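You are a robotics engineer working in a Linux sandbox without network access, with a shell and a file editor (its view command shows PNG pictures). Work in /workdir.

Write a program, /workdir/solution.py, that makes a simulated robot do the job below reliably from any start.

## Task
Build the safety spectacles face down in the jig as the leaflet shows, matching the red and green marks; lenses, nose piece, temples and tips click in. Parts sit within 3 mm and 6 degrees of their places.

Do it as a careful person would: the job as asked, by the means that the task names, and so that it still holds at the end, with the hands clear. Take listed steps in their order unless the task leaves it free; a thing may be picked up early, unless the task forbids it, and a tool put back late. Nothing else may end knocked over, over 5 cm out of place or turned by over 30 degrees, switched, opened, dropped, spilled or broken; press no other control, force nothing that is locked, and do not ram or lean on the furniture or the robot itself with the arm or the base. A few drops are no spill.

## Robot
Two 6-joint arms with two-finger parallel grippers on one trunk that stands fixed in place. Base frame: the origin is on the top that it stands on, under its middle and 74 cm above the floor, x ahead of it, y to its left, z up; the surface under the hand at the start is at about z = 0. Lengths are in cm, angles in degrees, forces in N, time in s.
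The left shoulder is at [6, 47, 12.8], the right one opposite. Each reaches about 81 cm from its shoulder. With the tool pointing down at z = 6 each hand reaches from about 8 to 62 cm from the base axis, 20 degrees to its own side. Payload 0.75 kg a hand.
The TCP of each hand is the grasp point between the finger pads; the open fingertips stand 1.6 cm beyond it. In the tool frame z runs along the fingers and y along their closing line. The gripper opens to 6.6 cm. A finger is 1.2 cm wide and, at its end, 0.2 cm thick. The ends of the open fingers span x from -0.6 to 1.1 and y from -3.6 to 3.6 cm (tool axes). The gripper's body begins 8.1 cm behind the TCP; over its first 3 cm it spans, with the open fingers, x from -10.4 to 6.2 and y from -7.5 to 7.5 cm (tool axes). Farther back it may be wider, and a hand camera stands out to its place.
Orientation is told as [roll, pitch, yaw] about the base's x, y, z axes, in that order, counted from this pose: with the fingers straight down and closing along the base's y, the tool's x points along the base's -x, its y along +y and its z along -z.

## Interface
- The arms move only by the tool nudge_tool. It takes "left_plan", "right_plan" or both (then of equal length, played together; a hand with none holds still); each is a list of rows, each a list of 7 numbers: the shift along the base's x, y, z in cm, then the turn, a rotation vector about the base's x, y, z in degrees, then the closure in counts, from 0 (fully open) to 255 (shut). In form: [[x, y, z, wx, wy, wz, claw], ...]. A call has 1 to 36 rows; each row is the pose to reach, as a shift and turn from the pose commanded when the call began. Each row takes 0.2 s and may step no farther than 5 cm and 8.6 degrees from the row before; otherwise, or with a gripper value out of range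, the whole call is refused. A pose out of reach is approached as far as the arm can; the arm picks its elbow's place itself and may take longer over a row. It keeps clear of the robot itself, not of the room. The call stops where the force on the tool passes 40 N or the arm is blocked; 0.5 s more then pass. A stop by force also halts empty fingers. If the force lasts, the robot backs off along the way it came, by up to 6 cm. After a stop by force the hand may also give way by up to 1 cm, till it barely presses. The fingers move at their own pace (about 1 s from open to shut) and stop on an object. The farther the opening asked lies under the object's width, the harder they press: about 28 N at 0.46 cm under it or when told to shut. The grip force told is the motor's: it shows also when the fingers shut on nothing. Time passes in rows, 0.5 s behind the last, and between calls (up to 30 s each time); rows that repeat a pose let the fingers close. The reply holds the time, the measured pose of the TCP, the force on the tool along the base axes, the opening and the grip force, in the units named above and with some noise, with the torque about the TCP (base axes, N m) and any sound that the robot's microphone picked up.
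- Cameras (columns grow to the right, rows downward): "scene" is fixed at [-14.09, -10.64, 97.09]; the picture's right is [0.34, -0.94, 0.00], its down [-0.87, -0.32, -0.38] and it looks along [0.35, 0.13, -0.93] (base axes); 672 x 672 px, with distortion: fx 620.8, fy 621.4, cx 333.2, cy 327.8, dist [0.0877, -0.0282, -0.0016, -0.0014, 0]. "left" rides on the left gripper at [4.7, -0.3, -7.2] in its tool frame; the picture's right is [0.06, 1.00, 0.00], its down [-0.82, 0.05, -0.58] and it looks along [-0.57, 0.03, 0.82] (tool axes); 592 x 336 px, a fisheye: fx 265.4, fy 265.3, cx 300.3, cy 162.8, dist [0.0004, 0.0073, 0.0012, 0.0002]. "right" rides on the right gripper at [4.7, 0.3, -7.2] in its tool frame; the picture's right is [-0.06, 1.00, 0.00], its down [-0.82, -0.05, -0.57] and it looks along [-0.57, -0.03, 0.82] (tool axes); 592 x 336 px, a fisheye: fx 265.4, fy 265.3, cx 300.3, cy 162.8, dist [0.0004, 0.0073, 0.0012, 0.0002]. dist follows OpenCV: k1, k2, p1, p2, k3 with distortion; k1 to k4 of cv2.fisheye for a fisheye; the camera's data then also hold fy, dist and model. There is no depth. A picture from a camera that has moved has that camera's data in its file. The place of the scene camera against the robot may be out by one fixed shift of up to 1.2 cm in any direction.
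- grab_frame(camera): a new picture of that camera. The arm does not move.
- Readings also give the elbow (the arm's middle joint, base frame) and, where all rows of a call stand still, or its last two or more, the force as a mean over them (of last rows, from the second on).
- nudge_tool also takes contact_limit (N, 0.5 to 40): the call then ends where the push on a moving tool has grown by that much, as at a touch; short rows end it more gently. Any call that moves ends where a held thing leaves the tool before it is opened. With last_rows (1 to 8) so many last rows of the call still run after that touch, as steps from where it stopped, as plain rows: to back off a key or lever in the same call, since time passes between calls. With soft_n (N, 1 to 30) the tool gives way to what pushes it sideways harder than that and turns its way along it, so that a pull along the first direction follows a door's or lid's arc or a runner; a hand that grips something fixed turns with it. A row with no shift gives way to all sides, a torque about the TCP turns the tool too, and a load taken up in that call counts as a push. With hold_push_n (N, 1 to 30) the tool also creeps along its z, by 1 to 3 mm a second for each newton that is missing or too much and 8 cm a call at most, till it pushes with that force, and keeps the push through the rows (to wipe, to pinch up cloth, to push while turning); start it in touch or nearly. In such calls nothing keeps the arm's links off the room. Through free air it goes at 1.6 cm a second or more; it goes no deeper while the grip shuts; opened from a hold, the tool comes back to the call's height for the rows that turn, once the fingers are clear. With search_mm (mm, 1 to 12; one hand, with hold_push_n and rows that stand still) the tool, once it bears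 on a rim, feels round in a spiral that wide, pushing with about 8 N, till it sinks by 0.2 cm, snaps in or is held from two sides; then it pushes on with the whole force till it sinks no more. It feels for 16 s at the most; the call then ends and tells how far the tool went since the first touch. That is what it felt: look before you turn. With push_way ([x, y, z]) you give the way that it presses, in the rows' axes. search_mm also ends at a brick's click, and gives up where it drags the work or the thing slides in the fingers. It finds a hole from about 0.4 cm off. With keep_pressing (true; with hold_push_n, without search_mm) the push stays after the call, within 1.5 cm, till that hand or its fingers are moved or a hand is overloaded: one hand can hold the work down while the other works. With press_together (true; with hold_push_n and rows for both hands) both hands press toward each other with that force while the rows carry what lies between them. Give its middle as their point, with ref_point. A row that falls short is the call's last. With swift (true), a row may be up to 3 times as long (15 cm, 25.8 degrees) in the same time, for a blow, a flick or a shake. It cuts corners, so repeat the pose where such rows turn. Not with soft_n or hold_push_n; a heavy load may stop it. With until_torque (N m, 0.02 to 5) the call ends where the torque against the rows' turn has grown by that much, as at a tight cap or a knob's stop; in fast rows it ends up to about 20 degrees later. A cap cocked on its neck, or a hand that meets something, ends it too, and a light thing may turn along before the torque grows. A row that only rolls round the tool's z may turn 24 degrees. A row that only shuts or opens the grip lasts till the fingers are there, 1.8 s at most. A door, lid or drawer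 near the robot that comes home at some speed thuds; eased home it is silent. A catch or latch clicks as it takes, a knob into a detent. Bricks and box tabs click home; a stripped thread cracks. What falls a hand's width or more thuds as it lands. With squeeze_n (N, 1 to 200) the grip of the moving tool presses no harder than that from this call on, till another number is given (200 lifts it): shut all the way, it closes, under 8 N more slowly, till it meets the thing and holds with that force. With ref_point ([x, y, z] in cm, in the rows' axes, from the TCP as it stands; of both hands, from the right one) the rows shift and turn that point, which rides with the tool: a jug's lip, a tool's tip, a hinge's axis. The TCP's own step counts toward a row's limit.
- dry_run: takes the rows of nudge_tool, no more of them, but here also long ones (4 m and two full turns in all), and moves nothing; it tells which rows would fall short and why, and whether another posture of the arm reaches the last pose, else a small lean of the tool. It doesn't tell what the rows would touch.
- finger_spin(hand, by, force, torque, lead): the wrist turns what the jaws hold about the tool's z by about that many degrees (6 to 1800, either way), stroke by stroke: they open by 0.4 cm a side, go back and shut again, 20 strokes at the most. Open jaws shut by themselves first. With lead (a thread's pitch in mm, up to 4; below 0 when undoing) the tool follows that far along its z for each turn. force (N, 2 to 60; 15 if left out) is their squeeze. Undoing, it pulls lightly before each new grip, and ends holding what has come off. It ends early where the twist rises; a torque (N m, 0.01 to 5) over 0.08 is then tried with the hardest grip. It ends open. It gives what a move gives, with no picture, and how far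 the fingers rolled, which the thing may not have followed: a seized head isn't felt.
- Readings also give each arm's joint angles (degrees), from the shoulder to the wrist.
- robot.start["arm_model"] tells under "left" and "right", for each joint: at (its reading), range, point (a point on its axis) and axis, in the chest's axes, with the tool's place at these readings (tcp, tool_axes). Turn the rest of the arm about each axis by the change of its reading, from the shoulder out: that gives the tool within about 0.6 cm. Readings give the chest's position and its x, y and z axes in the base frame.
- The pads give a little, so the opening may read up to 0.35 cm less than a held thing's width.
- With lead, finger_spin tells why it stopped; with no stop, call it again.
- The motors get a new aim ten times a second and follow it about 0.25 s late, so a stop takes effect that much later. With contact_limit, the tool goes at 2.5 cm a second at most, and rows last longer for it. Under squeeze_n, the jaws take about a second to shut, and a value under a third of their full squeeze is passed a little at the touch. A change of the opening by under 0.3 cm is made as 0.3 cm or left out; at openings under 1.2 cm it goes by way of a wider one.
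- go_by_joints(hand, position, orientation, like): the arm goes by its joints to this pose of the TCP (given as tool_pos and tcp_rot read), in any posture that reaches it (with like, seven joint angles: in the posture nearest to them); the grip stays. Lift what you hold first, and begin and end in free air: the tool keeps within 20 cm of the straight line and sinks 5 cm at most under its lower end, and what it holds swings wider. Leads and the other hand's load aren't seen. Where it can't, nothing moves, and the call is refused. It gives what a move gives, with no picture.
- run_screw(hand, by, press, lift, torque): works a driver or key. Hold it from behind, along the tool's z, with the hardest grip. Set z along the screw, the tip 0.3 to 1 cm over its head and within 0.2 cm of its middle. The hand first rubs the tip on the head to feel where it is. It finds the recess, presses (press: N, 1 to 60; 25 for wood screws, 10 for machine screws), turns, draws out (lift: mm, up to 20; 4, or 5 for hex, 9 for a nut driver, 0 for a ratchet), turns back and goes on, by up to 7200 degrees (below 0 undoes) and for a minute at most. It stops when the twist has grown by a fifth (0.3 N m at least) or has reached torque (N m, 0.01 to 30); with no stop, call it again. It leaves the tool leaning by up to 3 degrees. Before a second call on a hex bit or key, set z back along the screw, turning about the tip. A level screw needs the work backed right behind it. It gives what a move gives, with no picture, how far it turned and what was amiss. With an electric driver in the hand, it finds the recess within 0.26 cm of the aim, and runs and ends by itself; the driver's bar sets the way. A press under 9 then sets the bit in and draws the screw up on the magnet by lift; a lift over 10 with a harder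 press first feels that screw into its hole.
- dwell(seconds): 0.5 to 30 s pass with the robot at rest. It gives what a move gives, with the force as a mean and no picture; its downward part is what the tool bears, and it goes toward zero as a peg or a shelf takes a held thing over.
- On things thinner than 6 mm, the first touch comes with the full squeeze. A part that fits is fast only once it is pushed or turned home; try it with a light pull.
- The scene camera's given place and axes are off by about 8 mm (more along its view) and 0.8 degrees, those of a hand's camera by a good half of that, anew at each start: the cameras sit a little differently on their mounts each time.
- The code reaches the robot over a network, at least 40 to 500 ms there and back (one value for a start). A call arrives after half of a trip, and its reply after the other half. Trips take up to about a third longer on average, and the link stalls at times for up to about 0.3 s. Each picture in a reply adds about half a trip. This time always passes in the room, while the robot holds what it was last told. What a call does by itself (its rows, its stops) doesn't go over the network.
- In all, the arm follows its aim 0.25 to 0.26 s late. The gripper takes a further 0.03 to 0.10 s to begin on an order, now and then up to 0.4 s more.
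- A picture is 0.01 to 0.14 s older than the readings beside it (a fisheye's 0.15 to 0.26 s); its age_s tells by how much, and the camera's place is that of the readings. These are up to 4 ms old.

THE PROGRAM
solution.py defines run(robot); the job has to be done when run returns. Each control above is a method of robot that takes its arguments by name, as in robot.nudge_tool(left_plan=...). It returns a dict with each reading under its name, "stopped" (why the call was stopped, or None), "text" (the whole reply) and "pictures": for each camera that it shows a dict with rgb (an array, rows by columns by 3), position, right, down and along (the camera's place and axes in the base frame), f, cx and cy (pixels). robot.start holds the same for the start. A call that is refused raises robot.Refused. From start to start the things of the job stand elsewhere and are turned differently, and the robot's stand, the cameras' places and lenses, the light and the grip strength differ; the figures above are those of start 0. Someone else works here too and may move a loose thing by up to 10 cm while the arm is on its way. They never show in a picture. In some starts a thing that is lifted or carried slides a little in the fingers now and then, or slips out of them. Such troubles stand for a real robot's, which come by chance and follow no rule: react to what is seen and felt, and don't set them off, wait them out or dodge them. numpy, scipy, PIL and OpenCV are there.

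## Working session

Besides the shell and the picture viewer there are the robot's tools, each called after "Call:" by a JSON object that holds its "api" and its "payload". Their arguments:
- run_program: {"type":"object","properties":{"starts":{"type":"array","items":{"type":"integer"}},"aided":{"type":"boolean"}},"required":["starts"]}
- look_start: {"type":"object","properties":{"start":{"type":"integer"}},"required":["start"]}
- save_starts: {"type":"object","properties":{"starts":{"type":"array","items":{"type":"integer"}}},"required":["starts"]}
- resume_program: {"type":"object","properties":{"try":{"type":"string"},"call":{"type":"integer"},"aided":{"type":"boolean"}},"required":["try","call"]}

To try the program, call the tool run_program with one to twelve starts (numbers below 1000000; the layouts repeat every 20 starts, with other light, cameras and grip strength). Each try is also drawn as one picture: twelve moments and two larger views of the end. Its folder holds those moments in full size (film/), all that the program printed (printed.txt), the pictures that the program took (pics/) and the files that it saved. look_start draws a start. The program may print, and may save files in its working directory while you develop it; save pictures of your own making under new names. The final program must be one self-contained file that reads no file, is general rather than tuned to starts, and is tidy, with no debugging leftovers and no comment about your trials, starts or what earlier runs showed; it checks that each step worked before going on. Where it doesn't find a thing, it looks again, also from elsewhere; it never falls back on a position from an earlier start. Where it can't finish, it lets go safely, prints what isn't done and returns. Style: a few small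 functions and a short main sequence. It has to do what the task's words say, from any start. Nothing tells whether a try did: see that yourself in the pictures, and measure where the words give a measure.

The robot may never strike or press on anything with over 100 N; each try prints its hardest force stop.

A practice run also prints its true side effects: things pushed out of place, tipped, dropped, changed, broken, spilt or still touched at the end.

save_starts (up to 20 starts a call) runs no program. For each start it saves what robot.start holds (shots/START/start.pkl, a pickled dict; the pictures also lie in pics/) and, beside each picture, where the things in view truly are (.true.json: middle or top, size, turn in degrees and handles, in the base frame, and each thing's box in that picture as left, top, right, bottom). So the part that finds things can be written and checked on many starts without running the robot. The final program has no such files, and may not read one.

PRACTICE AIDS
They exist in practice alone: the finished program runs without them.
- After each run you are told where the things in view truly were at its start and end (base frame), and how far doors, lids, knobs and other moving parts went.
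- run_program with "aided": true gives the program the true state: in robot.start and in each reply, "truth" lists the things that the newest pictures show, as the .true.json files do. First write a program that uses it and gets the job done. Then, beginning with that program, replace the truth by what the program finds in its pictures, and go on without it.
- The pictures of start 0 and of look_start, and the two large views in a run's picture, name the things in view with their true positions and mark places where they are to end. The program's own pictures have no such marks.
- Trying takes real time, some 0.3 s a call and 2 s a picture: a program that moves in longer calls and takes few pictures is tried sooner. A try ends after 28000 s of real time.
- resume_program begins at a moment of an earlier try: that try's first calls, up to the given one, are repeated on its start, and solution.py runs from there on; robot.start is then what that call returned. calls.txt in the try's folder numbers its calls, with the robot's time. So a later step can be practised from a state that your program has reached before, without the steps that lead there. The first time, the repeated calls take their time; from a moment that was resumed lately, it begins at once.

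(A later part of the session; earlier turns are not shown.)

```bash
cd /workdir; cat src/6_arm.py src/7_cell.py
```

```text
# ---------------------------------------------------------------- arms

JOINTS = [0, 1, 3, 4, 5, 6]
UPPER_ARM, FOREARM, HAND, REACH = np.array([5.95, 0, 30]), 30., 20., 59.
LIMITS = np.radians([(-150, 150), (-95, 69), (15, 165), (-150, 150), (12, 120), (-168, 168)]).T
SLACK = np.array([.12, .9, .3, .25, .25, .25])  # degrees that a joint lets its aim run ahead before it follows
PAD = np.array([.33, 0, 1.7])  # the middle of the fingertips' ends in the tool frame
FULL_WIDTH = 6.6


def hold(point, turn=(0, 0, 0)):
    """The tool's pose with its fingertips at that point."""
    return pose(point, turn) @ DOWN @ pose(-PAD)


def backed(T, share=1.):
    """The tool's pose on its way to a grip or from it."""
    return raised(T @ pose((0, 0, -2.5 * share)), 1.5 * share)


class JointOffsets(Body):
    """True less told joint angles, in radians."""

    def __init__(self, world, name):
        super().__init__(world, name, None)
        self.angles = np.zeros(6)

    def correct(self, errors):
        self.angles = self.angles + errors


class Arm(Body):
    """An arm's geometry with its gripper and camera; T is the tool's true pose."""

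    def __init__(self, start, world, side):
        model = start['arm_model'][side]
        self.world, self.side = world, side
        self.shoulder = np.add(model['point'][1], start['chest position'])
        self.signs = np.where([1, 0, 0, 1, 0, 1], np.sign(model['axis'][0][2]), 1)
        self.fingers, self.gripper = {s: finger_shape(s) for s in (1, -1)}, gripper_shape()
        self.read(start)
        self.offsets = JointOffsets(world, side + ' joints')
        super().__init__(world, side + ' hand', self.told)
        effect = np.zeros((len(world.cov), 6))
        effect[self.offsets.slot], effect[self.slot] = np.eye(6), self.twists(self.angles)
        effect *= np.radians([.8, .8, 1, 2.5, 2, 2.5])
        world.cov += effect @ effect.T
        world.loosen(self, .1, .2)
        eye = View(start['pictures'][side]).T
        self.told_mount = inv(self.told) @ eye
        self.camera = world.put(Body(world, side + ' camera', eye), self, eye)
        world.loosen(self.camera, .35, .45)

    def read(self, reply):
        self.told = pose(reply[self.side + '_tool_pos'], reply[self.side + '_tcp_rot']) @ DOWN
        self.angles = np.radians(reply[self.side + '_joint angles'])[JOINTS]
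        self.width = reply[self.side + '_grip_width']
        self.force = np.array(reply[self.side + '_contact_force'])

    def links(self, angles):
        """The frame after each joint, with the number of the axis that it turns about."""
        T = np.eye(4)
        for offset, axis, angle in zip((self.shoulder, 0, UPPER_ARM, (0, 0, FOREARM), 0, 0), (2, 1, 1, 2, 1, 2),
                                       angles * self.signs):
            link, i, j = np.eye(4), (axis + 1) % 3, (axis + 2) % 3
            link[:3, 3], link[[i, i, j, j], [i, j, i, j]] = offset, (np.cos(angle), -np.sin(angle), np.sin(angle), np.cos(angle))
            T = T @ link
            yield T, axis

    def tool(self, angles):
        return list(self.links(angles))[-1][0] @ pose((0, 0, HAND))

    def twists(self, angles):
        return np.transpose([adjoint(T)[:, 3 + axis] for T, axis in self.links(angles)]) * self.signs

    def jacobian(self):
        """Shift and turn of the tool, in cm and degrees, for a degree of each joint."""
        twists = adjoint(pose(-self.told[:3, 3])) @ self.twists(self.angles)
        return np.vstack([np.radians(twists[:3]), twists[3:]])

    def posture(self, T, spare=0.):
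        """The told joint angles that put the tool truly at T; None if that is out of reach or too near the mast."""
        wrist = apply(T, (0, 0, -HAND)) - self.shoulder
        upper, span, out = norm(UPPER_ARM), norm(wrist), norm(wrist[:2])
        nearest = self.shoulder[:2] + wrist[:2] * np.clip(-self.shoulder[:2] @ wrist[:2] / out ** 2, 0, 1)
        if not 16 < span < upper + FOREARM or out < 10 or norm(nearest) < 8:
            return None
        crook, swing = np.arctan2(UPPER_ARM[0], UPPER_ARM[2]), np.arctan2(wrist[1], wrist[0])
        lean = np.arctan2(out, wrist[2]) - np.arccos((upper ** 2 + span ** 2 - FOREARM ** 2) / (2 * upper * span)) - crook
        bend = np.arccos((span ** 2 - upper ** 2 - FOREARM ** 2) / (2 * upper * FOREARM)) + crook
        turn = Rotation.from_euler('ZY', (swing, lean + bend)).inv() * Rotation.from_matrix(T[:3, :3])
        angles = np.r_[swing, lean, bend, turn.as_euler('ZYZ')] * self.signs - self.offsets.angles
        span = np.sqrt(upper ** 2 + FOREARM ** 2 + 2 * upper * FOREARM * np.cos(angles[2] - crook))
        inside = (angles > LIMITS[0] + spare / 20) & (angles < LIMITS[1] - spare / 20)
        return angles if inside.all() and span < REACH - spare else None

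    def follow(self, told, angles):
        """Carries the hand, and what rides on it, from that earlier reading to the present one."""
        before, after = (self.tool(q + self.offsets.angles) @ inv(self.tool(q)) @ T
                         for T, q in ((told, angles), (self.told, self.angles)))
        step = after @ inv(before)
        self.world.move(self, step, self.offsets, self.twists(self.angles + self.offsets.angles)
                        - adjoint(step) @ self.twists(angles + self.offsets.angles))
        way = gap(self.told, told)
        far = min(1, norm(way[:3]) / 15 + norm(way[3:]) / 45) ** .5
        self.world.loosen(self, .012 + .08 * far, .05 + .15 * far)

    def jaws(self, width):
        return [(shape, pose((0, s * width / 2, 0))) for s, shape in self.fingers.items()]

    def solids(self):
        return [(shape, self.T @ T) for shape, T in self.jaws(self.width)] + [(self.gripper, self.T)]

    def load(self):
        return [body for body in self.world.riders(self) if body.shape]

    def bulk(self, width):
        """The gripper at that opening with what it holds, in the tool frame."""
        return Bulk(self.jaws(width) + [(self.gripper, np.eye(4))] + [(b.shape, inv(self.T) @ b.T) for b in self.load()])

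    def clears(self, obstacles, T, width):
        return (obstacles.room(Bulk(self.jaws(width)), T, .1) > .03
                and obstacles.room(Bulk([(self.gripper, np.eye(4))]), T, 1) > .8)

    def strain(self, *poses):
        """How awkward the worst of these poses is for the arm."""
        postures = [self.posture(T, 1) for T in poses]
        return max(np.inf if q is None else 1.5 + abs(q) @ (0, 0, -.8, .3, 0, .5) for q in postures)

    def route(self, goal):
        """Postures that lead to the goal clear of things, by as small a detour as is found."""
        obstacles, bulk, end = self.world.obstacles(self), self.bulk(self.width), self.posture(goal)
        ends = [(T, obstacles.room(bulk, T, 2.5) - .15) for T in (self.T, goal)]
        for spread in np.linspace(0, 1.5, 200 * (end is not None)):
            stops = [self.angles, end]
            for T, _ in ends if spread else ():
                up, inward, back = self.world.random.uniform((0, -.05, -2), (20, .3, 8)) * min(1, spread + .15)
                stops.insert(-1, self.posture(pose((0, 0, up) + inward * (self.shoulder - T[:3, 3]) * (1, 1, 0) - (back, 0, 0)) @ T))
            if any(stop is None for stop in stops):
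                continue
            legs = [np.linspace(a, b, int(norm((b - a) * (28, 28, 24, 17, 17, 17))) + 2) for a, b in zip(stops, stops[1:])]
            poses = (self.tool(q + self.offsets.angles) for q in self.world.random.permutation(np.vstack(legs)))
            if all(obstacles.room(bulk, T, 2.6) > min(2.5 - spread, *(room + .15 * norm(gap(T, E)[:3]) for E, room in ends))
                   for T in poses):
                return np.vstack(legs)
        raise Trouble(f'no clear way for the {self.side} hand')


class Hand(Arm):
    """Moves an arm and looks through its camera."""

    def __init__(self, robot, world, side):
        super().__init__(robot.start, world, side)
        self.robot, self.claw, self.parked = robot, 0, False
        self.lag = np.zeros(6)  # how far each joint's aim is ahead within its slack
        self.lead = np.zeros(3)  # how far the aim has run ahead since the tool last stood free

    def listen(self, reply):
        self.world.clicked |= any(word in str(reply.get('heard')) for word in ('snap', 'click'))
        return reply

    def look(self, *watched):
        """Takes a picture; what a hand holds and the watched parts may turn out to have shifted."""
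        view = View(self.listen(self.robot.grab_frame(camera=self.side))['pictures'][self.side])
        before, self.told = self.told, view.T @ inv(self.told_mount)
        self.follow(before, self.angles)
        bodies = [body for body in self.world.bodies if body.shape and body.tracked]
        doubts = [(body, ((.25 * k, .03, .25 * k), (1, 7 * k, 1), body.base.T @ pose(PAD)))
                  for body in bodies if isinstance(body.base, Hand) for k in (1, 3)]
        self.world.observe(view, self.camera, bodies, doubts + [(body, (.25, 2.5)) for body in watched])
        return view

    def play(self, rows, **options):
        """Runs rows of shift and turn from the present aim, and notes how far the tool now lags behind it."""
        told, angles, lag = self.told, self.angles, self.jacobian() @ self.lag
        plan = [[*map(float, row), self.claw] for row in rows]
        reply = self.listen(self.robot.nudge_tool(**{self.side + '_plan': plan}, **options))
        self.read(reply)
        self.follow(told, angles)
        short = np.array(rows[-1]) - gap(self.told, told)
        self.lag = np.clip(np.linalg.lstsq(self.jacobian(), lag + short, rcond=1e-3)[0], -SLACK, SLACK)
        self.lead = self.lead + short[:3]
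        self.stopped, self.parked = reply['stopped'], False
        if self.stopped:
            self.lag, self.lead = np.zeros(6), np.zeros(3)
            expect('left the tool' not in self.stopped, 'it slipped out of the fingers')

    def shift(self, way):
        """Moves the aim by a shift and a turn."""
        way = np.r_[way, np.zeros(6 - len(way))]
        rows = int(max(norm(way[:3]) / 2, norm(way[3:]) / 6)) + 1
        self.play([way * k / rows for k in range(1, min(rows, 36) + 1)])

    def grip(self, width):
        """Opens or shuts the fingers to that width."""
        self.claw = int(np.clip(255 * (1 - width / FULL_WIDTH), 0, 255))
        self.play([np.zeros(6)] * 4)

    def step(self, goal):
        """Moves towards a pose, taking up the slack of the joints that have to turn back."""
        jacobian, way = self.jacobian(), gap(goal, self.T)
        turns = np.linalg.lstsq(jacobian, way, rcond=1e-3)[0]
        wanted = SLACK * np.clip(turns / (.08 + .05 * SLACK), -1, 1)
        self.shift(way + jacobian @ np.where((wanted - self.lag) * turns > 0, wanted - self.lag, 0))

    def go(self, goal, within=.4, tries=10):
        """Brings the tool straight to a pose, till the fingertips lie within that of their place along each axis."""
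        self.lead = np.zeros(3)
        for _ in range(tries):
            if abs(apply(goal, PAD) - apply(self.T, PAD)).max() < within and norm(gap(goal, self.T)[3:]) < 1 + 3 * within:
                return True
            self.step(goal)
            if self.stopped or self.force[2] > 11 or norm(self.force) > 20:
                self.relax()
                break
        return False

    def sink(self, body, goal, pace, push, give=3., care=0):
        """Lowers the tool without turning it and steers the body that rides on it to the goal's place.

        With care it goes slower while it is off to a side. It ends at a click, once it pushes that much harder,
        or once the aim has run ahead by `give`.
        """
        limit, lead = max(self.force[2], 1) + push, self.lead[2]
        while (way := goal[:3, 3] - body.T[:3, 3])[2] < -.03 and not self.world.clicked:
            off = norm(way[:2]) + 1e-9
            self.shift([*way[:2] * np.clip(.04 / off, .5, 1), -np.clip(-way[2] - care * off, .05, pace)])
            if self.stopped or self.force[2] > limit or lead - self.lead[2] > give:
                break

    def feel(self):
        """Lets the robot feel round for the hole under what it holds, and push it in."""
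        self.play([np.zeros(6)] * 5, hold_push_n=15, push_way=[0, 0, -1], search_mm=2.5)

    def relax(self):
        """Takes back what the aim has run ahead, so that the tool presses no more."""
        self.shift(-self.lead)

    def lift(self, height):
        start = self.T
        for up in np.linspace(.7, height, int(height / 1.2) + 1):
            self.step(raised(start, up))

    def withdraw(self):
        start = self.T
        for share in (.2, .5, 1):
            self.step(backed(start, share))

    def travel(self, goal, within=.6):
        """Takes the tool to a pose by a clear way."""
        poses = [self.tool(q) for q in self.route(goal)]
        for k in range(0, len(poses) - 1, 24):
            self.play([gap(T, poses[k]) for T in poses[k + 1:k + 25]])
            expect(not self.stopped, f'the {self.side} hand was stopped: {self.stopped}')
        self.go(goal, within, tries=4)


# ---------------------------------------------------------------- the cell

# A pinch closes along the y of its frame, the fingertips `depth` beyond its origin; it serves best at `pitch`.
Pinch = namedtuple('Pinch', 'origin turn width depth pitch cost')
# Areas bound a part's outline in square cm. At `mouth` over its seat it first meets what takes it. If it has `play`,
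# it drops into place from that far aside and from under `low`; if not, it is held till it clicks.
Kind = namedtuple('Kind', 'material areas mouth play low pinches')
ALONG_X, ALONG_Y = (0, 0, 90), (0, 0, 0)
FRAME = Kind('blue', (6, 45), .6, .25, .85, (
    Pinch((BRIDGE_X, 0, .3), ALONG_X, 1.26, .1, -12, 0), *(Pinch((0, 3.3 * s, .3), ALONG_X, 4.8, .1, -12, 4) for s in (1, -1))))
LENS = Kind('amber', (5, 26), .25, .2, .55, (Pinch((0, 0, .3), ALONG_X, 3.89, .05, -15, 0),))
NOSE = Kind('grey', (1.5, 9), .52, 0, 0, (
    Pinch((.15, 0, .5), ALONG_Y, 1.52, .2, -10, 0), Pinch((.1, 0, .19), (90, 0, 0), 1.42, .35, 0, 2),
    *(Pinch((.2, .22 * s, .22), (45 * s, 0, 0), 1.72, .3, 0, 2) for s in (1, -1))))
TEMPLE = Kind('blue', (1, 11), .82, 0, 0, (
    Pinch((0, 0, 3.6), ALONG_Y, .39, .6, -35, 0), Pinch((0, 0, 3.4), ALONG_X, .88, .35, -40, 1),
    Pinch((0, 0, 4.8), ALONG_X, .88, .35, -40, 3)))
SHIELD = Kind('clear', (1.5, 14), 10.45, .4, 4.5, (
    Pinch((-1.38, 0, .85), ALONG_X, 4.02, .35, -40, 0), Pinch((0, 0, 1.2), ALONG_Y, .78, .4, -35, 4)))
TIP = Kind('orange', (1, 8), 1.66, 0, 0, (
    Pinch((0, 0, 1.2), ALONG_X, 1.01, .35, -50, 0), Pinch((0, 0, 1.2), ALONG_Y, .61, .5, -50, 4)))


class Part(Body):
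    """A part of the spectacles, which belongs at `place` on `home`. Its shape is None while it has to be found."""

    def __init__(self, world, name, kind, model, home, place):
        super().__init__(world, name, np.eye(4))
        self.kind, self.model, self.home, self.place = kind, model, home, place
        self.colour, self.radius = name.split()[0], norm(np.ptp(model.wire, axis=0)) / 2
        self.clicked = False

    def seat(self, offset=(0, 0, 0)):
        return self.home.T @ pose(np.add(self.place, offset))

    def height(self):
        return (inv(self.seat()) @ self.T)[2, 3]

    def near_seat(self, aside, above, turn):
        way = gap(inv(self.seat()) @ self.T, np.eye(4))
        return bool(self.shape) and norm(way[:2]) < aside and abs(way[2]) < above and norm(way[3:]) < turn

    def supports(self):
        """The parts that it is built on."""
        return [*self.home.supports(), self.home] if isinstance(self.home, Part) else []

    def seen(self):
        return (self.match or 0) > .5

    def done(self):
        if self.kind is FRAME or self.kind is SHIELD:
            return not isinstance(self.base, Hand) and self.near_seat(*((.25, .17, 2.5) if self.kind is FRAME else (.3, .3, 9)))
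        return self.clicked


class Cell:
    """The robot's two hands, the bench and the parts, these in the order in which they go in."""

    def __init__(self, robot):
        self.robot, self.world, self.parts = robot, World(), []
        world = self.world
        self.hands = [Hand(robot, world, side) for side in ('left', 'right')]
        self.overhead = Body(world, 'scene camera', View(robot.start['pictures']['scene']).T)
        world.loosen(self.overhead, .7, .6)
        Body(world, 'stand', np.eye(4), stand_shape()).tracked = False
        self.bench = Body(world, 'bench', pose((26, 0, 0)), bench_shape())
        world.loosen(self.bench, (6, 9, .1), (.05, .05, 1))
        self.leaflet = Body(world, 'leaflet', np.eye(4))
        frame = self.frame = self.add('frame', FRAME, frame_shape(), self.bench, (0, 0, 3.01),
                                      (-3.5, 25.02, 2.4), (.4, .3, .03), (.5, .5, 2))
        for colour, side in SIDES.items():
            self.add(colour + ' lens', LENS, lens_shape(colour), frame, (0, RIM_Y * side, .29), (6, 25.02 + 5 * side, 2.6))
        self.add('nose piece', NOSE, nose_shape(), frame, (BRIDGE_X, 0, .59), (-3, -30.02, 1.43))
        temples = {side: self.add(colour + ' temple', TEMPLE, temple_shape(colour), frame, (SOCKET_X, SOCKET_Y * side, .28),
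                                  (4.97, -20.02 + 2.5 * side, .6), .03, (.5, 1, 1)) for colour, side in reversed(SIDES.items())}
        for colour, side in reversed(SIDES.items()):
            self.add(colour + ' side shield', SHIELD, shield_shape(), temples[side], (0, 0, .8),
                     (-2.5, -20.02 + 2.5 * side, 1.43), .02, (.5, .5, 2))
        for colour, side in SIDES.items():
            self.add(colour + ' side ear tip', TIP, tip_shape(), temples[side], (0, 0, 9.59),
                     (5.03, -30.02 - 2.5 * side, 1.43), .03, (1, 3, 2))

    def add(self, name, kind, model, home, place, holder, *play):
        """A part is first looked for at its holder in the tray; where that leaves it little play, by its edges."""
        part = self.world.put(Part(self.world, name, kind, model, home, place), self.bench, self.bench.T @ pose(holder))
        if play:
            part.shape = model
            self.world.loosen(part, *play)
        self.parts.append(part)
        return part

    def settle(self):
        """Finds the bench and the leaflet in the start's pictures."""
        world, leaflet = self.world, self.leaflet
        views = [(View(self.robot.start['pictures'][name]), camera)
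                 for name, camera in (('scene', self.overhead), *((h.side, h.camera) for h in self.hands))]
        for (view, camera), fingers in zip(views, ([], *([h] for h in self.hands))):
            world.fit(view, camera, fingers + [self.bench])
        world.put(leaflet, self.bench, self.bench.T @ pose((16, -6, 0))).shape = leaflet_shape()
        known = world.remember()
        world.loosen(leaflet, (3, 6, .2), (.3, 1, 12))
        for view, camera in views:
            world.fit(view, camera, [leaflet])
        found = leaflet.T
        world.recall(known)
        leaflet.T, leaflet.tracked = found, False

    def nudged(self):
        """Admits that the frame may have shifted between its pins."""
        self.world.loosen(self.frame, (.04, .04, .005), (.03, .05, .3))

    def level(self):
        """A frame that is between the pins lies flat on the jig."""
        world, frame = self.world, self.frame
        x, y, *_, yaw = gap(frame.T, frame.seat())
        world.move(frame, pose((x, y, 0)) @ frame.seat() @ pose(turn=(0, 0, yaw)) @ inv(frame.T))
        for part in world.riders(frame):
            world.loosen(world.put(part, part.base, part.T), .02, .1 if part is frame else 1)
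        self.nudged()

    def park(self, hand):
        if not hand.parked:
            side = np.sign(hand.shoulder[1])
            hand.travel(hold((27, 44 * side, 24), (0, 0, -20 * side)), 2)
            hand.parked = True

    def use(self, hand):
        """Clears the bench for this hand."""
        for other in self.hands:
            if other is not hand:
                self.park(other)
        return hand

    def face(self, hand, target, distance, tilt, earlier):
        """Brings the hand's camera to see a point, across the lines of sight from the earlier places; False if it cannot."""
        eye, lines = (inv(hand.T) @ hand.camera.T)[:3, 3], [(place - target) / norm(place - target) for place in earlier]
        obstacles, bulk, choices = self.world.obstacles(hand), hand.bulk(FULL_WIDTH), []
        for yaw, pitch, far in product(range(0, 360, 20), range(-45, 16, 15), (distance, distance + 4, distance + 8)):
            T = pose(target, (0, pitch, yaw)) @ DOWN @ pose(-eye - far * np.array([-.37, 0, .93]))
            angles, sight = hand.posture(T, .5), (apply(T, eye) - target) / far
            if angles is not None and all(norm(sight - line) > .5 for line in lines) and (room := obstacles.room(bulk, T, 2.5)) > 1.8:
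                hidden = 1.5 - obstacles.distance(target + np.linspace(2.5, far, 30)[:, None] * sight, 1.5)
                alike = sum((sight[:2] @ line[:2]) ** 2 for line in lines)
                choices.append((norm(angles - hand.angles) / 2 + abs(pitch - tilt) / 30 + far / 5 + hidden + 8 * alike - room, T))
        if choices:
            hand.travel(min(choices, key=lambda choice: choice[0])[1], 1.2)
            if hand.width < FULL_WIDTH - .5:
                hand.grip(FULL_WIDTH)
        return bool(choices)

    def look_at(self, target, distance, earlier=()):
        """The view of a point by the nearer hand, if it gets there."""
        hand = self.use(min(self.hands, key=lambda h: norm(h.shoulder - target) + 6 * h.parked))
        return [(hand.look(), hand.camera)] if self.face(hand, target, distance, 0, earlier) else []

    def helpers(self, hand, target):
        """The other hand, if it can watch this one's work from the side."""
        return [other for other in self.hands if other is not hand and self.face(other, target, 17, -30, [hand.camera.T[:3, 3]])]

    def leads(self, part):
        """Places where a lost part may be: where it was, and what the scene camera and the hands show of its colour."""
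        last = np.append(part.T[:2, 3], np.clip(part.T[2, 3], 1, 3))
        if part.kind is not NOSE or part.base is not self.bench:
            yield last
        for hand in self.hands:
            self.park(hand)
        view = View(self.robot.grab_frame(camera='scene')['pictures']['scene'])
        self.world.fit(view, self.overhead, [self.bench])
        usual = np.mean(part.kind.areas)
        found = sorted(patches(self.world, view, self.overhead, part),
                       key=lambda patch: norm(patch.place - last) / 25 + abs(np.log(patch.area / usual)))
        yield from (patch.place for patch in found[:3])
        stations = [np.array((x, y, 1.)) for x in (9, 25, 40) for y in (-38, -14, 10, 34)]
        for station in sorted(stations, key=lambda station: norm(station - last)):
            for view, camera in self.look_at(station, 28):
                yield from [patch.place for patch in patches(self.world, view, camera, part) if norm(patch.place - station) < 16]

    def examine(self, part, place):
        """Looks at a place from two sides; if the part lies there, it is known from then on."""
        eyes, seen = [], []
        while len(seen) < 2 and len(eyes) < 3:
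            for view, camera in self.look_at(place, 11 + 2.2 * part.radius, eyes) or [(None, None)]:
                near = [p for p in patches(self.world, view, camera, part) if norm(p.place - place) < 6] if view else []
            if not near:
                return False
            patch = min(near, key=lambda p: norm(p.place - place))
            eyes.append(camera.T[:3, 3])
            seen += [patch] * int(norm(patch.place - place) < 3.5)
            place = patch.place
        T, agreement = recognise(part, seen, self.world.random) if len(seen) > 1 else (None, 0)
        if agreement > .55:
            self.world.move(part, T @ inv(part.T))
            self.world.put(part, self.bench, T).shape = part.model
            self.world.loosen(part, (.2, .2, .6), 5, pose_from_axes(place, camera.T[:3, :3].T))
            self.world.fit(view, camera, [part])
            part.shape = part.model if part.seen() else None
        return bool(part.shape)

    def find(self, part):
        expect(any(self.examine(part, place) for place in self.leads(part)), 'it is nowhere to be seen')
```

```bash
cd /workdir; cat src/8_skills.py; cat dev/dbg.py dev/off.py dev/sum.sh dev/mk.sh dev/ov.py
```

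```text
# ---------------------------------------------------------------- choosing grips

Grip = namedtuple('Grip', 'cost hand T pinch opening direct')  # T is the tool's pose on the part
TRIES = 4
LIFT = 3.5
SLIDE = 2.5  # how far a shield is left to slide by itself
ASIDE = [(0, 0), (0, 0), (0, .06), (0, -.06), (.06, 0), (-.06, 0), (0, .12), (0, -.12)]  # from the seat, try by try


def laid(T):
    """The turn that brings a part held by this grip as near upright as the table leaves room for the hand."""
    axis = np.cross(-T[:3, 2], (0, 0, 1))
    most = 40 if abs(T[2, 1]) > .4 else 55
    return Rotation.from_rotvec(axis / (norm(axis) + 1e-9) * max(0, lean(-T[:3, 2]) - most), degrees=True)


def grips(cell, part):
    """All the grips that a hand reaches, each with its cost; those that reach the seat too are also given as direct."""
    for pinch, flip, pitch, hand in product(part.kind.pinches, (0, 180), range(-180, 180, 5), cell.hands):
        T = pose(pinch.origin, pinch.turn) @ hold((0, 0, 0), (0, pitch, flip)) @ pose((0, 0, pinch.depth))
        pick, slant = part.T @ T, lean(-(part.T @ T)[:3, 2])
        if slant > 62:
            continue
        cost = pinch.cost + max(0, slant - 45) / 5 + hand.strain(pick, backed(pick), raised(pick, LIFT))
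        costs = {True: abs(pitch - pinch.pitch) / 8 + hand.strain(*seat_poses(part, T)) if abs(pitch) < 66 else np.inf,
                 False: 20 + np.degrees(laid(T).magnitude()) / 4 + slant / 20}
        for direct, (shallow, margin) in product(costs, ((0, 1.4), (0, .7), (.15, .7), (.3, .7), (.45, .7), (.6, .7))):
            if cost + costs[direct] < np.inf and shallow < pinch.depth + .3:
                yield Grip(cost + costs[direct] + 6 * shallow - margin, hand, T @ pose((0, 0, -shallow)), pinch,
                           pinch.width + margin, direct)


def seat_poses(part, T):
    low = part.seat((0, 0, SLIDE if part.kind is SHIELD else .25)) @ T
    return low, backed(low), part.seat((0, 0, part.kind.mouth + 2.5)) @ T


def choose_grip(cell, part):
    others, own = cell.world.obstacles(part, *cell.hands), Bulk([(b.shape, inv(part.T) @ b.T) for b in cell.world.riders(part) if b.shape])
    for grip in sorted(grips(cell, part), key=lambda grip: grip.cost):
        poses = [part.T @ grip.T, backed(part.T @ grip.T), *(seat_poses(part, grip.T) if grip.direct else ())]
        if grip.hand.clears(own, grip.T, grip.pinch.width + .3) and all(grip.hand.clears(others, T, grip.opening) for T in poses):
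            return grip
    return Grip(np.inf, *[None] * 5)


def next_part(cell):
    """The first part that is not in yet; of a pair, the one that leaves the better grips for both."""
    def cost(first, second):
        T, own = first.T, choose_grip(cell, first).cost
        first.T = first.seat()
        other, first.T = choose_grip(cell, second).cost, T
        return own + other

    waiting = sorted((part for part in cell.parts if not part.done()), key=lambda part: part.base not in cell.hands)
    pair = [part for part in waiting if part.kind is waiting[0].kind and part.shape and part.base is cell.bench]
    if len(pair) == 2 and cost(*pair[::-1]) < cost(*pair) - 1:
        return pair[1]
    return waiting[0] if waiting else None


# ---------------------------------------------------------------- handling parts

def confirm(hand, part):
    """Looks whether the part still lies where it is thought to."""
    hand.look(part)
    if not part.seen():
        part.shape = None
        raise Trouble('it is not where it was')


def holds(hand, part):
    return part.base is hand and hand.width > part.grip.pinch.width / 2 - .05


def take(cell, part):
    grip = part.grip = choose_grip(cell, part)
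    expect(grip.hand, 'there is no room to grip it')
    hand = cell.use(grip.hand)
    hand.grip(grip.opening)
    hand.travel(backed(part.T @ grip.T))
    confirm(hand, part)
    expect(not part.done(), 'it is in its seat after all')
    hand.go(backed(part.T @ grip.T, .4), .25)
    confirm(hand, part)
    hand.go(part.T @ grip.T, .09, tries=14)
    hand.grip(0)
    if not -.45 < hand.width - grip.pinch.width < .3:
        hand.grip(grip.opening)
        hand.withdraw()
        cell.world.loosen(part, .3, 4)
        raise Trouble('the fingers missed it')
    part.base = hand
    aside = apply(inv(hand.T) @ part.T, grip.pinch.origin)[1]
    cell.world.move(part, pose(-aside * hand.T[:3, 1]))
    cell.world.loosen(part, (.08, .04, .08), (2, 3, 2), hand.T @ pose(PAD))
    hand.lift(LIFT)
    check_load(cell, part)


def check_load(cell, part, helpers=()):
    hand = part.base
    expect(holds(hand, part), 'it slipped out of the fingers')
    cell.world.loosen(part, (.02, .005, .02), (.2, 1, .2), hand.T @ pose(PAD))
    for onlooker in (hand, *helpers):
        onlooker.look(*part.supports())


def carried(part, offset):
    """The tool's pose that brings the part that far from its seat."""
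    return part.seat(offset) @ inv(part.T) @ part.base.T


def hover(cell, part, aside, helpers):
    """Brings the part just over the mouth of its seat, from above, so that the joints' slack is taken up."""
    hand, mouth = part.base, part.kind.mouth
    hand.go(carried(part, (*aside, mouth + 2.5)), .3)
    check_load(cell, part, helpers)
    hand.step(carried(part, (*aside, mouth + 2.1)))
    hand.sink(part, part.seat((*aside, mouth + 1.5)), .25, 10)
    if norm(gap(part.seat(), part.T)[3:]) > .7:
        hand.step(carried(part, (*aside, min(part.height() - .2, mouth + 1.3))))
    hand.sink(part, part.seat((*aside, mouth + .9)), .25, 10)
    check_load(cell, part, helpers)
    hand.sink(part, part.seat((*aside, mouth + .25)), .2, 10, care=8)
    hand.lead = np.zeros(3)


def lay(hand, part, aside):
    """Lowers the frame or a lens till it barely touches."""
    hand.sink(part, part.seat((*aside, .3 if part.kind is LENS else 0)), .12, 3, give=.25)


def thread(hand, part, aside):
    """Slides a shield down its temple."""
    if engage(hand, part, aside, give=1):
        hand.sink(part, part.seat((*aside, SLIDE)), .55, 4)


def plug(hand, part, aside):
    """Pushes a part in till it clicks; a tip's temple would give way to feeling round."""
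    if not engage(hand, part, aside, give=1 if part.kind is TIP else .35) and part.kind is not TIP:
        hand.relax()
        hand.feel()
    if part.height() < part.kind.mouth - .17:
        hand.sink(part, part.seat((*aside, -.5)), .25, 28, give=6)


def engage(hand, part, aside, give):
    hand.sink(part, part.seat((*aside, part.kind.mouth - .4)), .15, 4.5, give)
    return hand.world.clicked or part.height() < part.kind.mouth - .17


def back_out(cell, part):
    hand = part.base
    hand.lift(max(1, part.kind.mouth + 2.5 - part.height()))
    cell.world.loosen(part, (.05, .01, .05), (.5, 2, .5), hand.T @ pose(PAD))


def insert(cell, part):
    """Tries the part in its seat, each time a little farther from where that is seen to be, and lets it go there."""
    hand, mouth = part.base, part.kind.mouth
    enter = {FRAME: lay, LENS: lay, SHIELD: thread}.get(part.kind, plug)
    cell.use(hand).travel(carried(part, (0, 0, mouth + 2.7)))
    helpers = cell.helpers(hand, part.seat((0, 0, mouth + .5))[:3, 3])
    for aside in ASIDE:
        hover(cell, part, aside, helpers)
        enter(hand, part, aside)
        hand.relax()
        if part is not cell.frame:
            cell.nudged()
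        if part.kind.play and not cell.world.clicked:
            check_load(cell, part, helpers)
        if cell.world.clicked or part.near_seat(part.kind.play, part.kind.low, 7):
            return leave(cell, part, helpers)
        back_out(cell, part)
    raise Trouble('it does not go in')


def let_go(part, base):
    hand, part.base = part.base, base
    hand.grip(part.grip.opening)
    hand.withdraw()


def leave(cell, part, helpers):
    """Lets go of a part in or over its seat, and looks where it has come to rest."""
    hand = part.base
    let_go(part, part.home)
    cell.world.move(part, part.seat() @ inv(part.T))
    for rider in cell.world.riders(part):
        cell.world.loosen(cell.world.put(rider, rider.base, rider.T), .03, 1)
    if not cell.world.clicked:
        cell.world.loosen(part, (.08, .08, .1), 1)
    inspect(cell, part, (hand, *helpers))


def inspect(cell, part, onlookers):
    """A part that has not clicked and does not show at its seat counts as lost."""
    matches = []
    for onlooker in onlookers:
        onlooker.look(*part.supports(), *[part] * (not cell.world.clicked))
        matches.append(part.seen())
    if not cell.world.clicked and not any(matches):
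        part.shape = None


def press(cell, lens):
    """Pushes a lens home with the shut fingertips, drawing it to the middle of its rim as they bear on it."""
    hand = lens.grip.hand
    touch = raised(lens.grip.T, .25)
    spot = pose((lens.T - lens.seat())[:3, 3]) @ lens.seat() @ touch
    cell.use(hand).grip(0)
    hand.travel(raised(spot, 2), .3)
    hand.step(raised(spot, 1.4))
    hand.sink(hand, raised(spot, .3), .25, 10)
    hand.lead = np.zeros(3)
    hand.sink(hand, raised(spot, -.8), .2, 3)
    hand.sink(hand, raised(lens.seat() @ touch, -.8), .3, 25, give=6, care=5)
    hand.relax()
    hand.lift(3)
    if cell.world.clicked:
        cell.world.put(lens, lens.home, lens.seat())
    cell.world.loosen(lens, *((.03, 1) if cell.world.clicked else (.2, 3)))
    cell.nudged()
    inspect(cell, lens, [hand])


def set_down(cell, part):
    """Lays the part on a free place of the table, as near upright as the hand can."""
    hand = part.base
    T = inv(part.T) @ hand.T
    tilt = np.eye(4)
    tilt[:3, :3] = laid(T).as_matrix()
    tilt = raised(tilt, -apply(tilt, part.model.wire)[:, 2].min())
    obstacles, bulk, choices = cell.world.obstacles(hand), hand.bulk(part.grip.opening), []
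    for x, y in product(range(12, 44, 3), range(-40, 41, 4)):
        if obstacles.distance(np.array([(x, y, .5)]), 1) > 0 and obstacles.distance(np.array([(x, y, 5.)]), 6) > 4.9:
            for yaw in range(-180, 180, 30):
                goal = pose((x, y, 0), (0, 0, yaw)) @ tilt
                cost = hand.strain(goal @ T, raised(goal @ T, 3)) + norm(goal[:3, 3] - cell.bench.T[:3, 3]) / 10 + abs(yaw) / 45
                choices.append((cost, goal))
    goal = next((goal for cost, goal in sorted(choices, key=lambda choice: choice[0])
                 if cost < np.inf and obstacles.room(bulk, raised(goal @ T, 2.5), 3) > 2.2), None)
    expect(goal is not None, 'there is no free place to lay it down')
    hand.travel(raised(goal @ T, 2.5))
    hand.look()
    hand.step(raised(goal @ T, 1.5))
    hand.sink(hand, raised(goal @ T, .6), .3, 10)
    hand.lead = np.zeros(3)
    hand.sink(hand, raised(goal @ T, -1), .2, 4.5, give=.5)
    hand.relax()
    let_go(part, None)
    part.shape = None


def mount(cell, part):
    """Brings one part from wherever it is into its seat, or at least into a better position for that."""
    cell.world.clicked = False
    if not part.shape:
        cell.find(part)
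    if part.base in cell.hands or not (part.done() or part.kind is LENS and part.near_seat(.2, .25, 5)):
        if part.base not in cell.hands:
            take(cell, part)
        if not part.grip.direct:
            return set_down(cell, part)
        insert(cell, part)
    if part.kind is LENS and not cell.world.clicked and part.near_seat(.8, .6, 10):
        press(cell, part)
    part.clicked = cell.world.clicked
    expect(part.done(), 'it is not in its seat')
    if part is cell.frame:
        cell.level()


def recover(cell, part):
    """After a trouble the hand gets clear of the seat; what has left it lies there or has to be found again."""
    hand = part.base
    if hand in cell.hands:
        hand.grip(0)
        at_seat = part.near_seat(.6, part.kind.mouth + .5, 15)
        if cell.world.clicked or at_seat and not holds(hand, part):
            leave(cell, part, ())
        elif at_seat:
            back_out(cell, part)
        elif not holds(hand, part):
            part.base = part.shape = None
            hand.lift(3)
    part.clicked = cell.world.clicked


def attempt(cell, step, thing):
    """Runs a step; True unless it met with trouble."""
    try:
        step(cell, thing)
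        return True
    except (Trouble, cell.robot.Refused) as trouble:
        print(f'{thing.name}: {trouble}')
        return False


def run(robot):
    cell = Cell(robot)
    cell.settle()
    tries = dict.fromkeys(cell.parts, 0)
    while (part := next_part(cell)) and tries[part] < TRIES:
        tries[part] += 1
        if not attempt(cell, mount, part):
            attempt(cell, recover, part)
    if part and part.base in cell.hands:
        attempt(cell, set_down, part)
    for hand in cell.hands:
        attempt(cell, Cell.park, hand)
    missing = [part.name for part in cell.parts if not part.done()]
    print('Not done: ' + ', '.join(missing) if missing else 'The spectacles are built.')

import pickle as _pk, time as _tm, traceback as _tb
np.set_printoptions(precision=2, suppress=True, linewidth=200)
SNAPS = []; CALLS = []; VERBOSE = True; LOG = []; MARKS = {}; TRUTH = {}; CELL = [None]; NOW = [0, 0.]; STATE = None; ONLY = None
SEEN = []; HIST = []
def true_of(p):
    key = p.name.split()[-1]; est = apply(p.T, (p.model.wire.min(0) + p.model.wire.max(0)) / 2)
    c = [t for t in SEEN if key in t['name'] and (key not in ('lens', 'temple') or t['name'].startswith(p.colour))]
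    if not c: return None
    t = min(c, key=lambda t: norm(np.array(t['centre']) - est)); return est - t['centre'], t
def terr(p):
    a = true_of(p)
    if a is None: return '(unseen)'
    b = true_of(p.home) if isinstance(p.home, Part) else None
    return '(err %s tilt %s yaw %s z %s)' % (a[0] - (b[0] if b else 0), a[1].get('tilt'), a[1]['yaw'], a[1]['centre'][2])
def log(*a): LOG.append('%4d %5.0f ' % tuple(NOW) + ' '.join(map(str, a)))
def short(n): return ''.join(x[:3] for x in n.split() if x not in ('side', 'ear'))
def world_state(w): return dict(cov=w.cov.copy(), bodies={b.name: (None if b.T is None else b.T.copy(), getattr(b, 'base', None) and b.base.name, getattr(b, 'angles', None), getattr(b, 'width', None), b.match, b.shape is not None) for b in w.bodies})
def rel(a, b):
    T = inv(a.T if hasattr(a, 'T') and not isinstance(a, np.ndarray) else a) @ (b if isinstance(b, np.ndarray) else b.T)
    return np.r_[T[:3, 3], Rotation.from_matrix(T[:3, :3]).as_euler('xyz', degrees=True)]
_vinit = View.__init__
def vinit(s, p): _vinit(s, p); s.pic = p
View.__init__ = vinit
def snapping(f):
    def g(w, view, camera, bodies, *a):
        if getattr(w, 'inner', 0): return f(w, view, camera, bodies, *a)
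        before = world_state(w); t = _tm.process_time(); w.inner = 1
        try: f(w, view, camera, bodies, *a)
        finally: w.inner = 0
        pic = dict(view.pic); pic['rgb'] = cv2.imencode('.jpg', np.asarray(pic['rgb'], np.uint8), [1, 97, cv2.IMWRITE_JPEG_SAMPLING_FACTOR, cv2.IMWRITE_JPEG_SAMPLING_FACTOR_444])[1]
        SNAPS.append((pic, camera.name, [b.name for b in bodies], before, world_state(w)))
        watch = [d[0] for d in (a[0] if a else [])]
        moved = ''.join(' |%s moved %s' % (short(b.name), rel(inv(before['bodies'][camera.name][0]) @ before['bodies'][b.name][0], inv(camera.T) @ b.T)) for b in dict.fromkeys(watch))
        log('   look', len(SNAPS) - 1, camera.name[:1], '%.1fs' % (_tm.process_time() - t), ' '.join('%s:%.2f' % (short(b.name), b.match) for b in bodies if b.match is not None and (b.match < .6 or b.name in ('bench', 'frame') or b in watch or len(bodies) < 3)), moved)
    return g
World.fit = snapping(World.fit); World.observe = snapping(World.observe)
class Counted:
    def __init__(s, robot, start=None): s.robot, s.Refused = robot, robot.Refused; s.start = start or robot.start
    def __getattr__(s, k):
        def call(**kw):
            r = getattr(s.robot, k)(**kw); NOW[0] += 1; NOW[1] = r.get('time_s', NOW[1])
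            CALLS.append((NOW[0], k, kw, {a: b for a, b in r.items() if a not in ('pictures', 'text', 'truth')}, {n: [p[x] for x in ('position', 'right', 'down', 'along')] for n, p in (r.get('pictures') or {}).items()}))
            for t in r.get('truth') or []: TRUTH[t['name']] = t
            if r.get('truth'): SEEN[:] = r['truth']; HIST.append((NOW[0], r['truth']))
            if r.get('heard') or r.get('stopped'): log('   !!', r.get('heard'), r.get('stopped'))
            if 'search_mm' in kw: log('   search', [l for l in r['text'].split('\n') if not l.startswith(('left', 'right', 'chest', 'time', 'truth'))][:3])
            return r
        return call
def mark(c, name):
    extra = {b.name: {k: v for k, v in vars(b).items() if isinstance(v, (np.ndarray, int, float, str, bool, np.floating, np.integer, np.bool_)) and k != 'slot'} for b in c.world.bodies}
    MARKS[name] = (NOW[0], world_state(c.world), extra); log('MARK', name)
def restore(w, st):
    D = {b.name: b for b in w.bodies}; w.cov = st['cov'].copy()
    for n, (T, base, ang, width, match, known) in st['bodies'].items():
        b = D[n]; b.T = None if T is None else T.copy(); b.base = D.get(base); b.match = match
        if hasattr(b, 'model'): b.shape = b.model if known else None
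        if n == 'leaflet': b.shape = (b.shape or leaflet_shape()) if known else None; b.tracked = False
        if ang is not None: b.angles = ang
        if width is not None: b.width = width
    return D
def state_of(a):
    out = []
    for x in a:
        if isinstance(x, Part): out += [short(x.name), rel(x.seat(), x), terr(x)]
        elif isinstance(x, Hand): out += [x.side[0], 'w%.2f' % x.width] + ([rel(x.load()[0].seat(), x.load()[0])] if x.load() and not any(isinstance(y, Part) for y in a) else [])
    return out
def gtext(r): return '%s %s w%.2f open %.1f %s' % (r.hand.side, 'direct' if r.direct else 'STAGE', r.pinch.width, r.opening, rel(np.eye(4), r.T @ pose(PAD) @ DOWN).round(1))
def traced(f, entry=False):
    def g(*a, **k):
        t = _tm.process_time()
        try: r = f(*a, **k)
        except Trouble as e: log(' ', f.__name__, 'TROUBLE', e); raise
        show = (r.hand.side, 'direct' if r.direct else 'STAGE', 'w', r.pinch.width, 'open %.1f' % r.opening, rel(np.eye(4), r.T @ pose(PAD) @ DOWN), '%.1fs' % (_tm.process_time() - t)) if isinstance(r, Grip) else (rel(np.eye(4), r[0]), '%.2f' % r[1]) if f.__name__ == 'recognise' else (r,) if isinstance(r, (bool, np.bool_)) else ()
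        log(' ', f.__name__, *show, *state_of(a), *([np.array(a[-1])] if f.__name__ in ('examine',) else []), *(['inhand', rel(a[1].T @ a[1].grip.T, a[1].grip.hand), 'grip', gtext(a[1].grip)] if f.__name__ == 'take' else []))
        return r
    return g
for _n in 'take hover lay thread plug press set_down recognise leave recover'.split():
    if _n in globals(): globals()[_n] = traced(globals()[_n])
Cell.examine = traced(Cell.examine)
_face = Cell.face
def face(c, hand, target, *a):
    r = _face(c, hand, target, *a); s = hand.camera.T[:3, 3] - target
    log('  face', hand.side[0], r, 'far %.0f az %.0f el %.0f' % (norm(s), np.degrees(np.arctan2(s[1], s[0])), 90 - lean(s))); return r
Cell.face = face
TRACE = []
_sink = Hand.sink
def sink(s, body, goal, *a, **k):
    n = NOW[0]; _sink(s, body, goal, *a, **k); TRACE.append((n, NOW[0], goal, body.T.copy(), a, k))
    log('    sink', NOW[0] - n, 'off', body.T[:3, 3] - goal[:3, 3], 'F', s.force.round(0), 'lead', s.lead)
Hand.sink = sink
_go = Hand.go
def go(s, goal, within=.4, *a, **k):
    n = NOW[0]; r = _go(s, goal, within, *a, **k)
    if np.min(within) < .15 or not r: log('   go', r, NOW[0] - n, rel(goal @ pose(PAD), s.T @ pose(PAD)), s.force.round(0))
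    return r
Hand.go = go
_travel = Hand.travel
DROP = []
def travel(s, goal, *a):
    load = s.load()
    if load and short(load[0].name) in DROP and load[0].grip.direct:
        DROP.remove(short(load[0].name)); poses = [s.tool(q) for q in s.route(goal)]
        n = min(24, int(len(poses) * s.world.random.uniform(.05, .95)) + 1)
        s.play([gap(T, poses[0]) for T in poses[1:n + 1]]); log('DROP', short(load[0].name), load[0].T[:3, 3] - CELL[0].bench.T[:3, 3])
        s.grip(min(6.6, s.width + 1)); raise Trouble('dropped on purpose')
    return _travel(s, goal, *a)
Hand.travel = travel
_mount = mount
def mount(c, part):
    CELL[0] = c; name = short(part.name)
    if ONLY and name not in ONLY: raise SystemExit
    mark(c, name + str(sum(k.startswith(name) for k in MARKS)))
    try: _mount(c, part)
    except Trouble as e: log('TROUBLE', part.name, e); raise
    finally: log('END', short(part.name), part.done(), rel(part.seat(), part), terr(part), 'frame', rel(c.frame.seat(), c.frame), terr(c.frame))
_settle = Cell.settle
def settle(c):
    if not STATE: return _settle(c)
    n, st, extra = RESUME[1]; D = restore(c.world, st); NOW[0] = n
    for name, b in D.items(): vars(b).update(extra[name])
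Cell.settle = settle
_run = run
def run(robot):
    global RESUME
    if STATE:
        import base64, zlib
        RESUME = _pk.loads(zlib.decompress(base64.b64decode(STATE)))
    robot = Counted(robot, STATE and RESUME[0])
    if 'plan_drops' in globals(): plan_drops(robot.start)
    try: _run(robot)
    except SystemExit: pass
    except Exception: log(_tb.format_exc()); raise
    finally:
        if CELL[0]:
            for p in CELL[0].parts: log('FINAL', short(p.name), p.done(), rel(p.seat(), p))
        open('log.txt', 'w').write('\n'.join(LOG) + '\n')
        _pk.dump((dict(robot.start), SNAPS), open('snaps.pkl', 'wb')); _pk.dump(CALLS, open('calls.pkl', 'wb')); _pk.dump(MARKS, open('marks.pkl', 'wb')); _pk.dump(TRACE, open('trace.pkl', 'wb')); _pk.dump(HIST, open('truth.pkl', 'wb'))
import glob,sys,pickle,os
sys.path.insert(0,'/workdir/dev')
for f in sorted(glob.glob('/workdir/src/*.py')): exec(compile(open(f).read(),f,'exec'))
exec(open('/workdir/dev/dbg.py').read())
from sheet import sheet
class Fake:
    def __init__(s,start): s.start=start
def overlay(w,view,camera,s=2,bodies=None):
    im=cv2.resize(np.ascontiguousarray(np.asarray(view.pic['rgb'])[...,::-1]),None,fx=s,fy=s,interpolation=cv2.INTER_CUBIC)
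    for b in bodies or w.bodies:
        g=b.solids() and w.sight(view,camera,b)
        if not g: continue
        miss,clear=view.locate(g[1],g[2],g[3],2)
        for p,m,c in zip(g[1],miss,clear): cv2.circle(im,tuple(np.round(((p+.5)*s-.5)*16).astype(int).tolist()),13,(255,0,255) if c>0 and abs(m)<1 else (0,255,255),-1,cv2.LINE_AA,4)
    return im
def snaps(run):
    start,S=pickle.load(open(f'/workdir/runs/{run}/snaps.pkl','rb'))
    for s in S: s[0]['rgb']=cv2.imdecode(s[0]['rgb'],1)
    return start,S
def shot(k): return pickle.load(open(f'/workdir/shots/{k}/start.pkl','rb'))
def truth(k):
    import json; D={}
    for f in glob.glob(f'/workdir/shots/{k}/pics/*.true.json'):
        for t in json.load(open(f))['things']: D.setdefault(t['name'],t)
    return D
for d in $(ls -d /workdir/runs/$1_* | sort -t t -k3 -n); do echo "$(basename $d): $(awk '$3=="hover"{h++} $3=="search"{s++} $3=="press"{p++} $3=="DROP"{d="D"} /left the tool/&&$3=="!!"{d="S"} $3=="END"{printf "%s%s%s%s%s%s@%s ", $4, ($5=="True"?"+":"-"), (h>1?h:""), (s?"s"s:""), (p>1?"p"p:""), d, $2; h=s=p=0; d=""}' $d/log.txt)"; done
cd /workdir; cat src/*.py dev/dbg.py "$@" > solution.py; python -c "import ast;ast.parse(open('solution.py').read())"
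exec(open('/workdir/dev/off.py').read())
def load_cell(run):
    start,S=snaps(run); c=Cell(Fake(start)); return c,S
if __name__=='__main__':
    run=sys.argv[1]; cols=int(sys.argv[2]); s=float(sys.argv[3]); crop=[int(x*s) for x in eval(sys.argv[4])] if sys.argv[4]!='-' else None
    c,S=load_cell(run); ims=[]
    for a in sys.argv[5:]:
        k=int(a.strip('br')); pic,cam,names,before,after=S[k]; D=restore(c.world,before if 'b' in a else after); v=View(pic)
        im=overlay(c.world,v,D[cam],s,[c.overhead] if 'r' in a else None)
        if crop: im=im[crop[1]:crop[3],crop[0]:crop[2]]
        if v.fisheye: im=im[::-1,::-1].copy()
        cv2.putText(im,a+' '+cam[0],(4,16),0,.55,(0,255,255),2); ims.append(im)
    sheet(ims,'/tmp/a.png',cols,1.,rot=False)
```

```bash
cd /workdir; ls runs | tail -14; sh dev/sum.sh 030; grep -h -B1 -A1 "TROUBLE" runs/030_*1/log.txt | head -5; for d in runs/030_*; do echo $d $(grep -c . $d/log.txt); done | head -20
```

```text
029_start11
029_start2
030_start0
030_start1
030_start10
030_start12
030_start13
030_start15
030_start19
030_start3
030_start4
030_start6
030_start7
030_start9
030_start0: fra+@100 redlen+3@295 grelen+4@547 nospie+s1@681 redtem+s1@787 gretem+s1@876 greshi+@1010 redshi-@1034 redshi-@1645 redshi-@1645 redshi-@1645 
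030_start1: fra+@105 redlen+6@432 grelen+@604 nospie+s1@782 redtem+2s2@931 gretem+s1@1036 greshi+@1177 redshi+@1295 redtip-@1295 redtip-@1295 redtip-@1295 redtip-@1295 
030_start3: fra+@96 redlen+3@307 grelen+@451 nospie-@516 nospie-@519 nospie-@520 nospie-@522 
030_start4: fra+@103 redlen+@232 grelen+@394 nospie-@423 nospie-@423 nospie-@423 nospie-@423 
030_start6: fra+@96 redlen-8@544 redlen-8@896 redlen-8@1244 redlen-8@1626 
030_start7: fra+@100 redlen+@293 grelen-8@756 grelen-@784 grelen-@800 grelen-@816 
030_start9: fra+@104 redlen+@282 grelen+2@500 nospie+s1@666 gretem+s1@781 redtem+@900 greshi+@1027 redshi+@1151 redtip+2@1303 gretip+@1398 
030_start10: fra+@91 redlen+@238 grelen+@376 nospie+s1@520 redtem+s1@627 gretem+@712 greshi+@836 redshi+@960 redtip+7@1267 gretip+@1367 
030_start12: fra+@107 redlen+@252 grelen+2@414 nospie-@503 nospie-@507 nospie-@510 nospie-@512 
030_start13: fra+@97 redlen+4@346 grelen+@495 nospie+@678 gretem+@773 redtem+@874 greshi+@998 redshi+@1113 redtip+@1245 gretip+2@1368 
030_start15: fra+@106 redlen+@259 grelen+@422 nospie+s1@555 redtem+s1@681 gretem+2s1@858 fra-@858 fra-@858 fra-@858 
030_start19: fra+@120 redlen+@330 grelen-8@950 grelen+8@1502 nospie+s1@1649 gretem+@1756 redtem+2s2@1949 greshi+@2095 redshi+@2216 redtip-@2234 redtip+2@2409 gretip+@2520 
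 850  1295 MARK redtip0
 850  1295   take TROUBLE no clear way for the left hand
 850  1295 TROUBLE red side ear tip no clear way for the left hand
 850  1295 END redtip False [  4.68 -39.51 -11.45  -1.08  -4.03   1.67] (err [0.23 0.15 0.01] tilt 3 yaw -90.0 z 4.0) frame [-0.01 -0.04  0.06 -0.05  0.11 -0.6 ] (err [ 0.26  0.09 -0.08] tilt 0 yaw -91.0 z 3.6)
--
runs/030_start0 453
runs/030_start1 338
runs/030_start10 344
runs/030_start12 157
runs/030_start13 346
runs/030_start15 219
runs/030_start19 507
runs/030_start3 168
runs/030_start4 147
runs/030_start6 459
runs/030_start7 228
runs/030_start9 308
```

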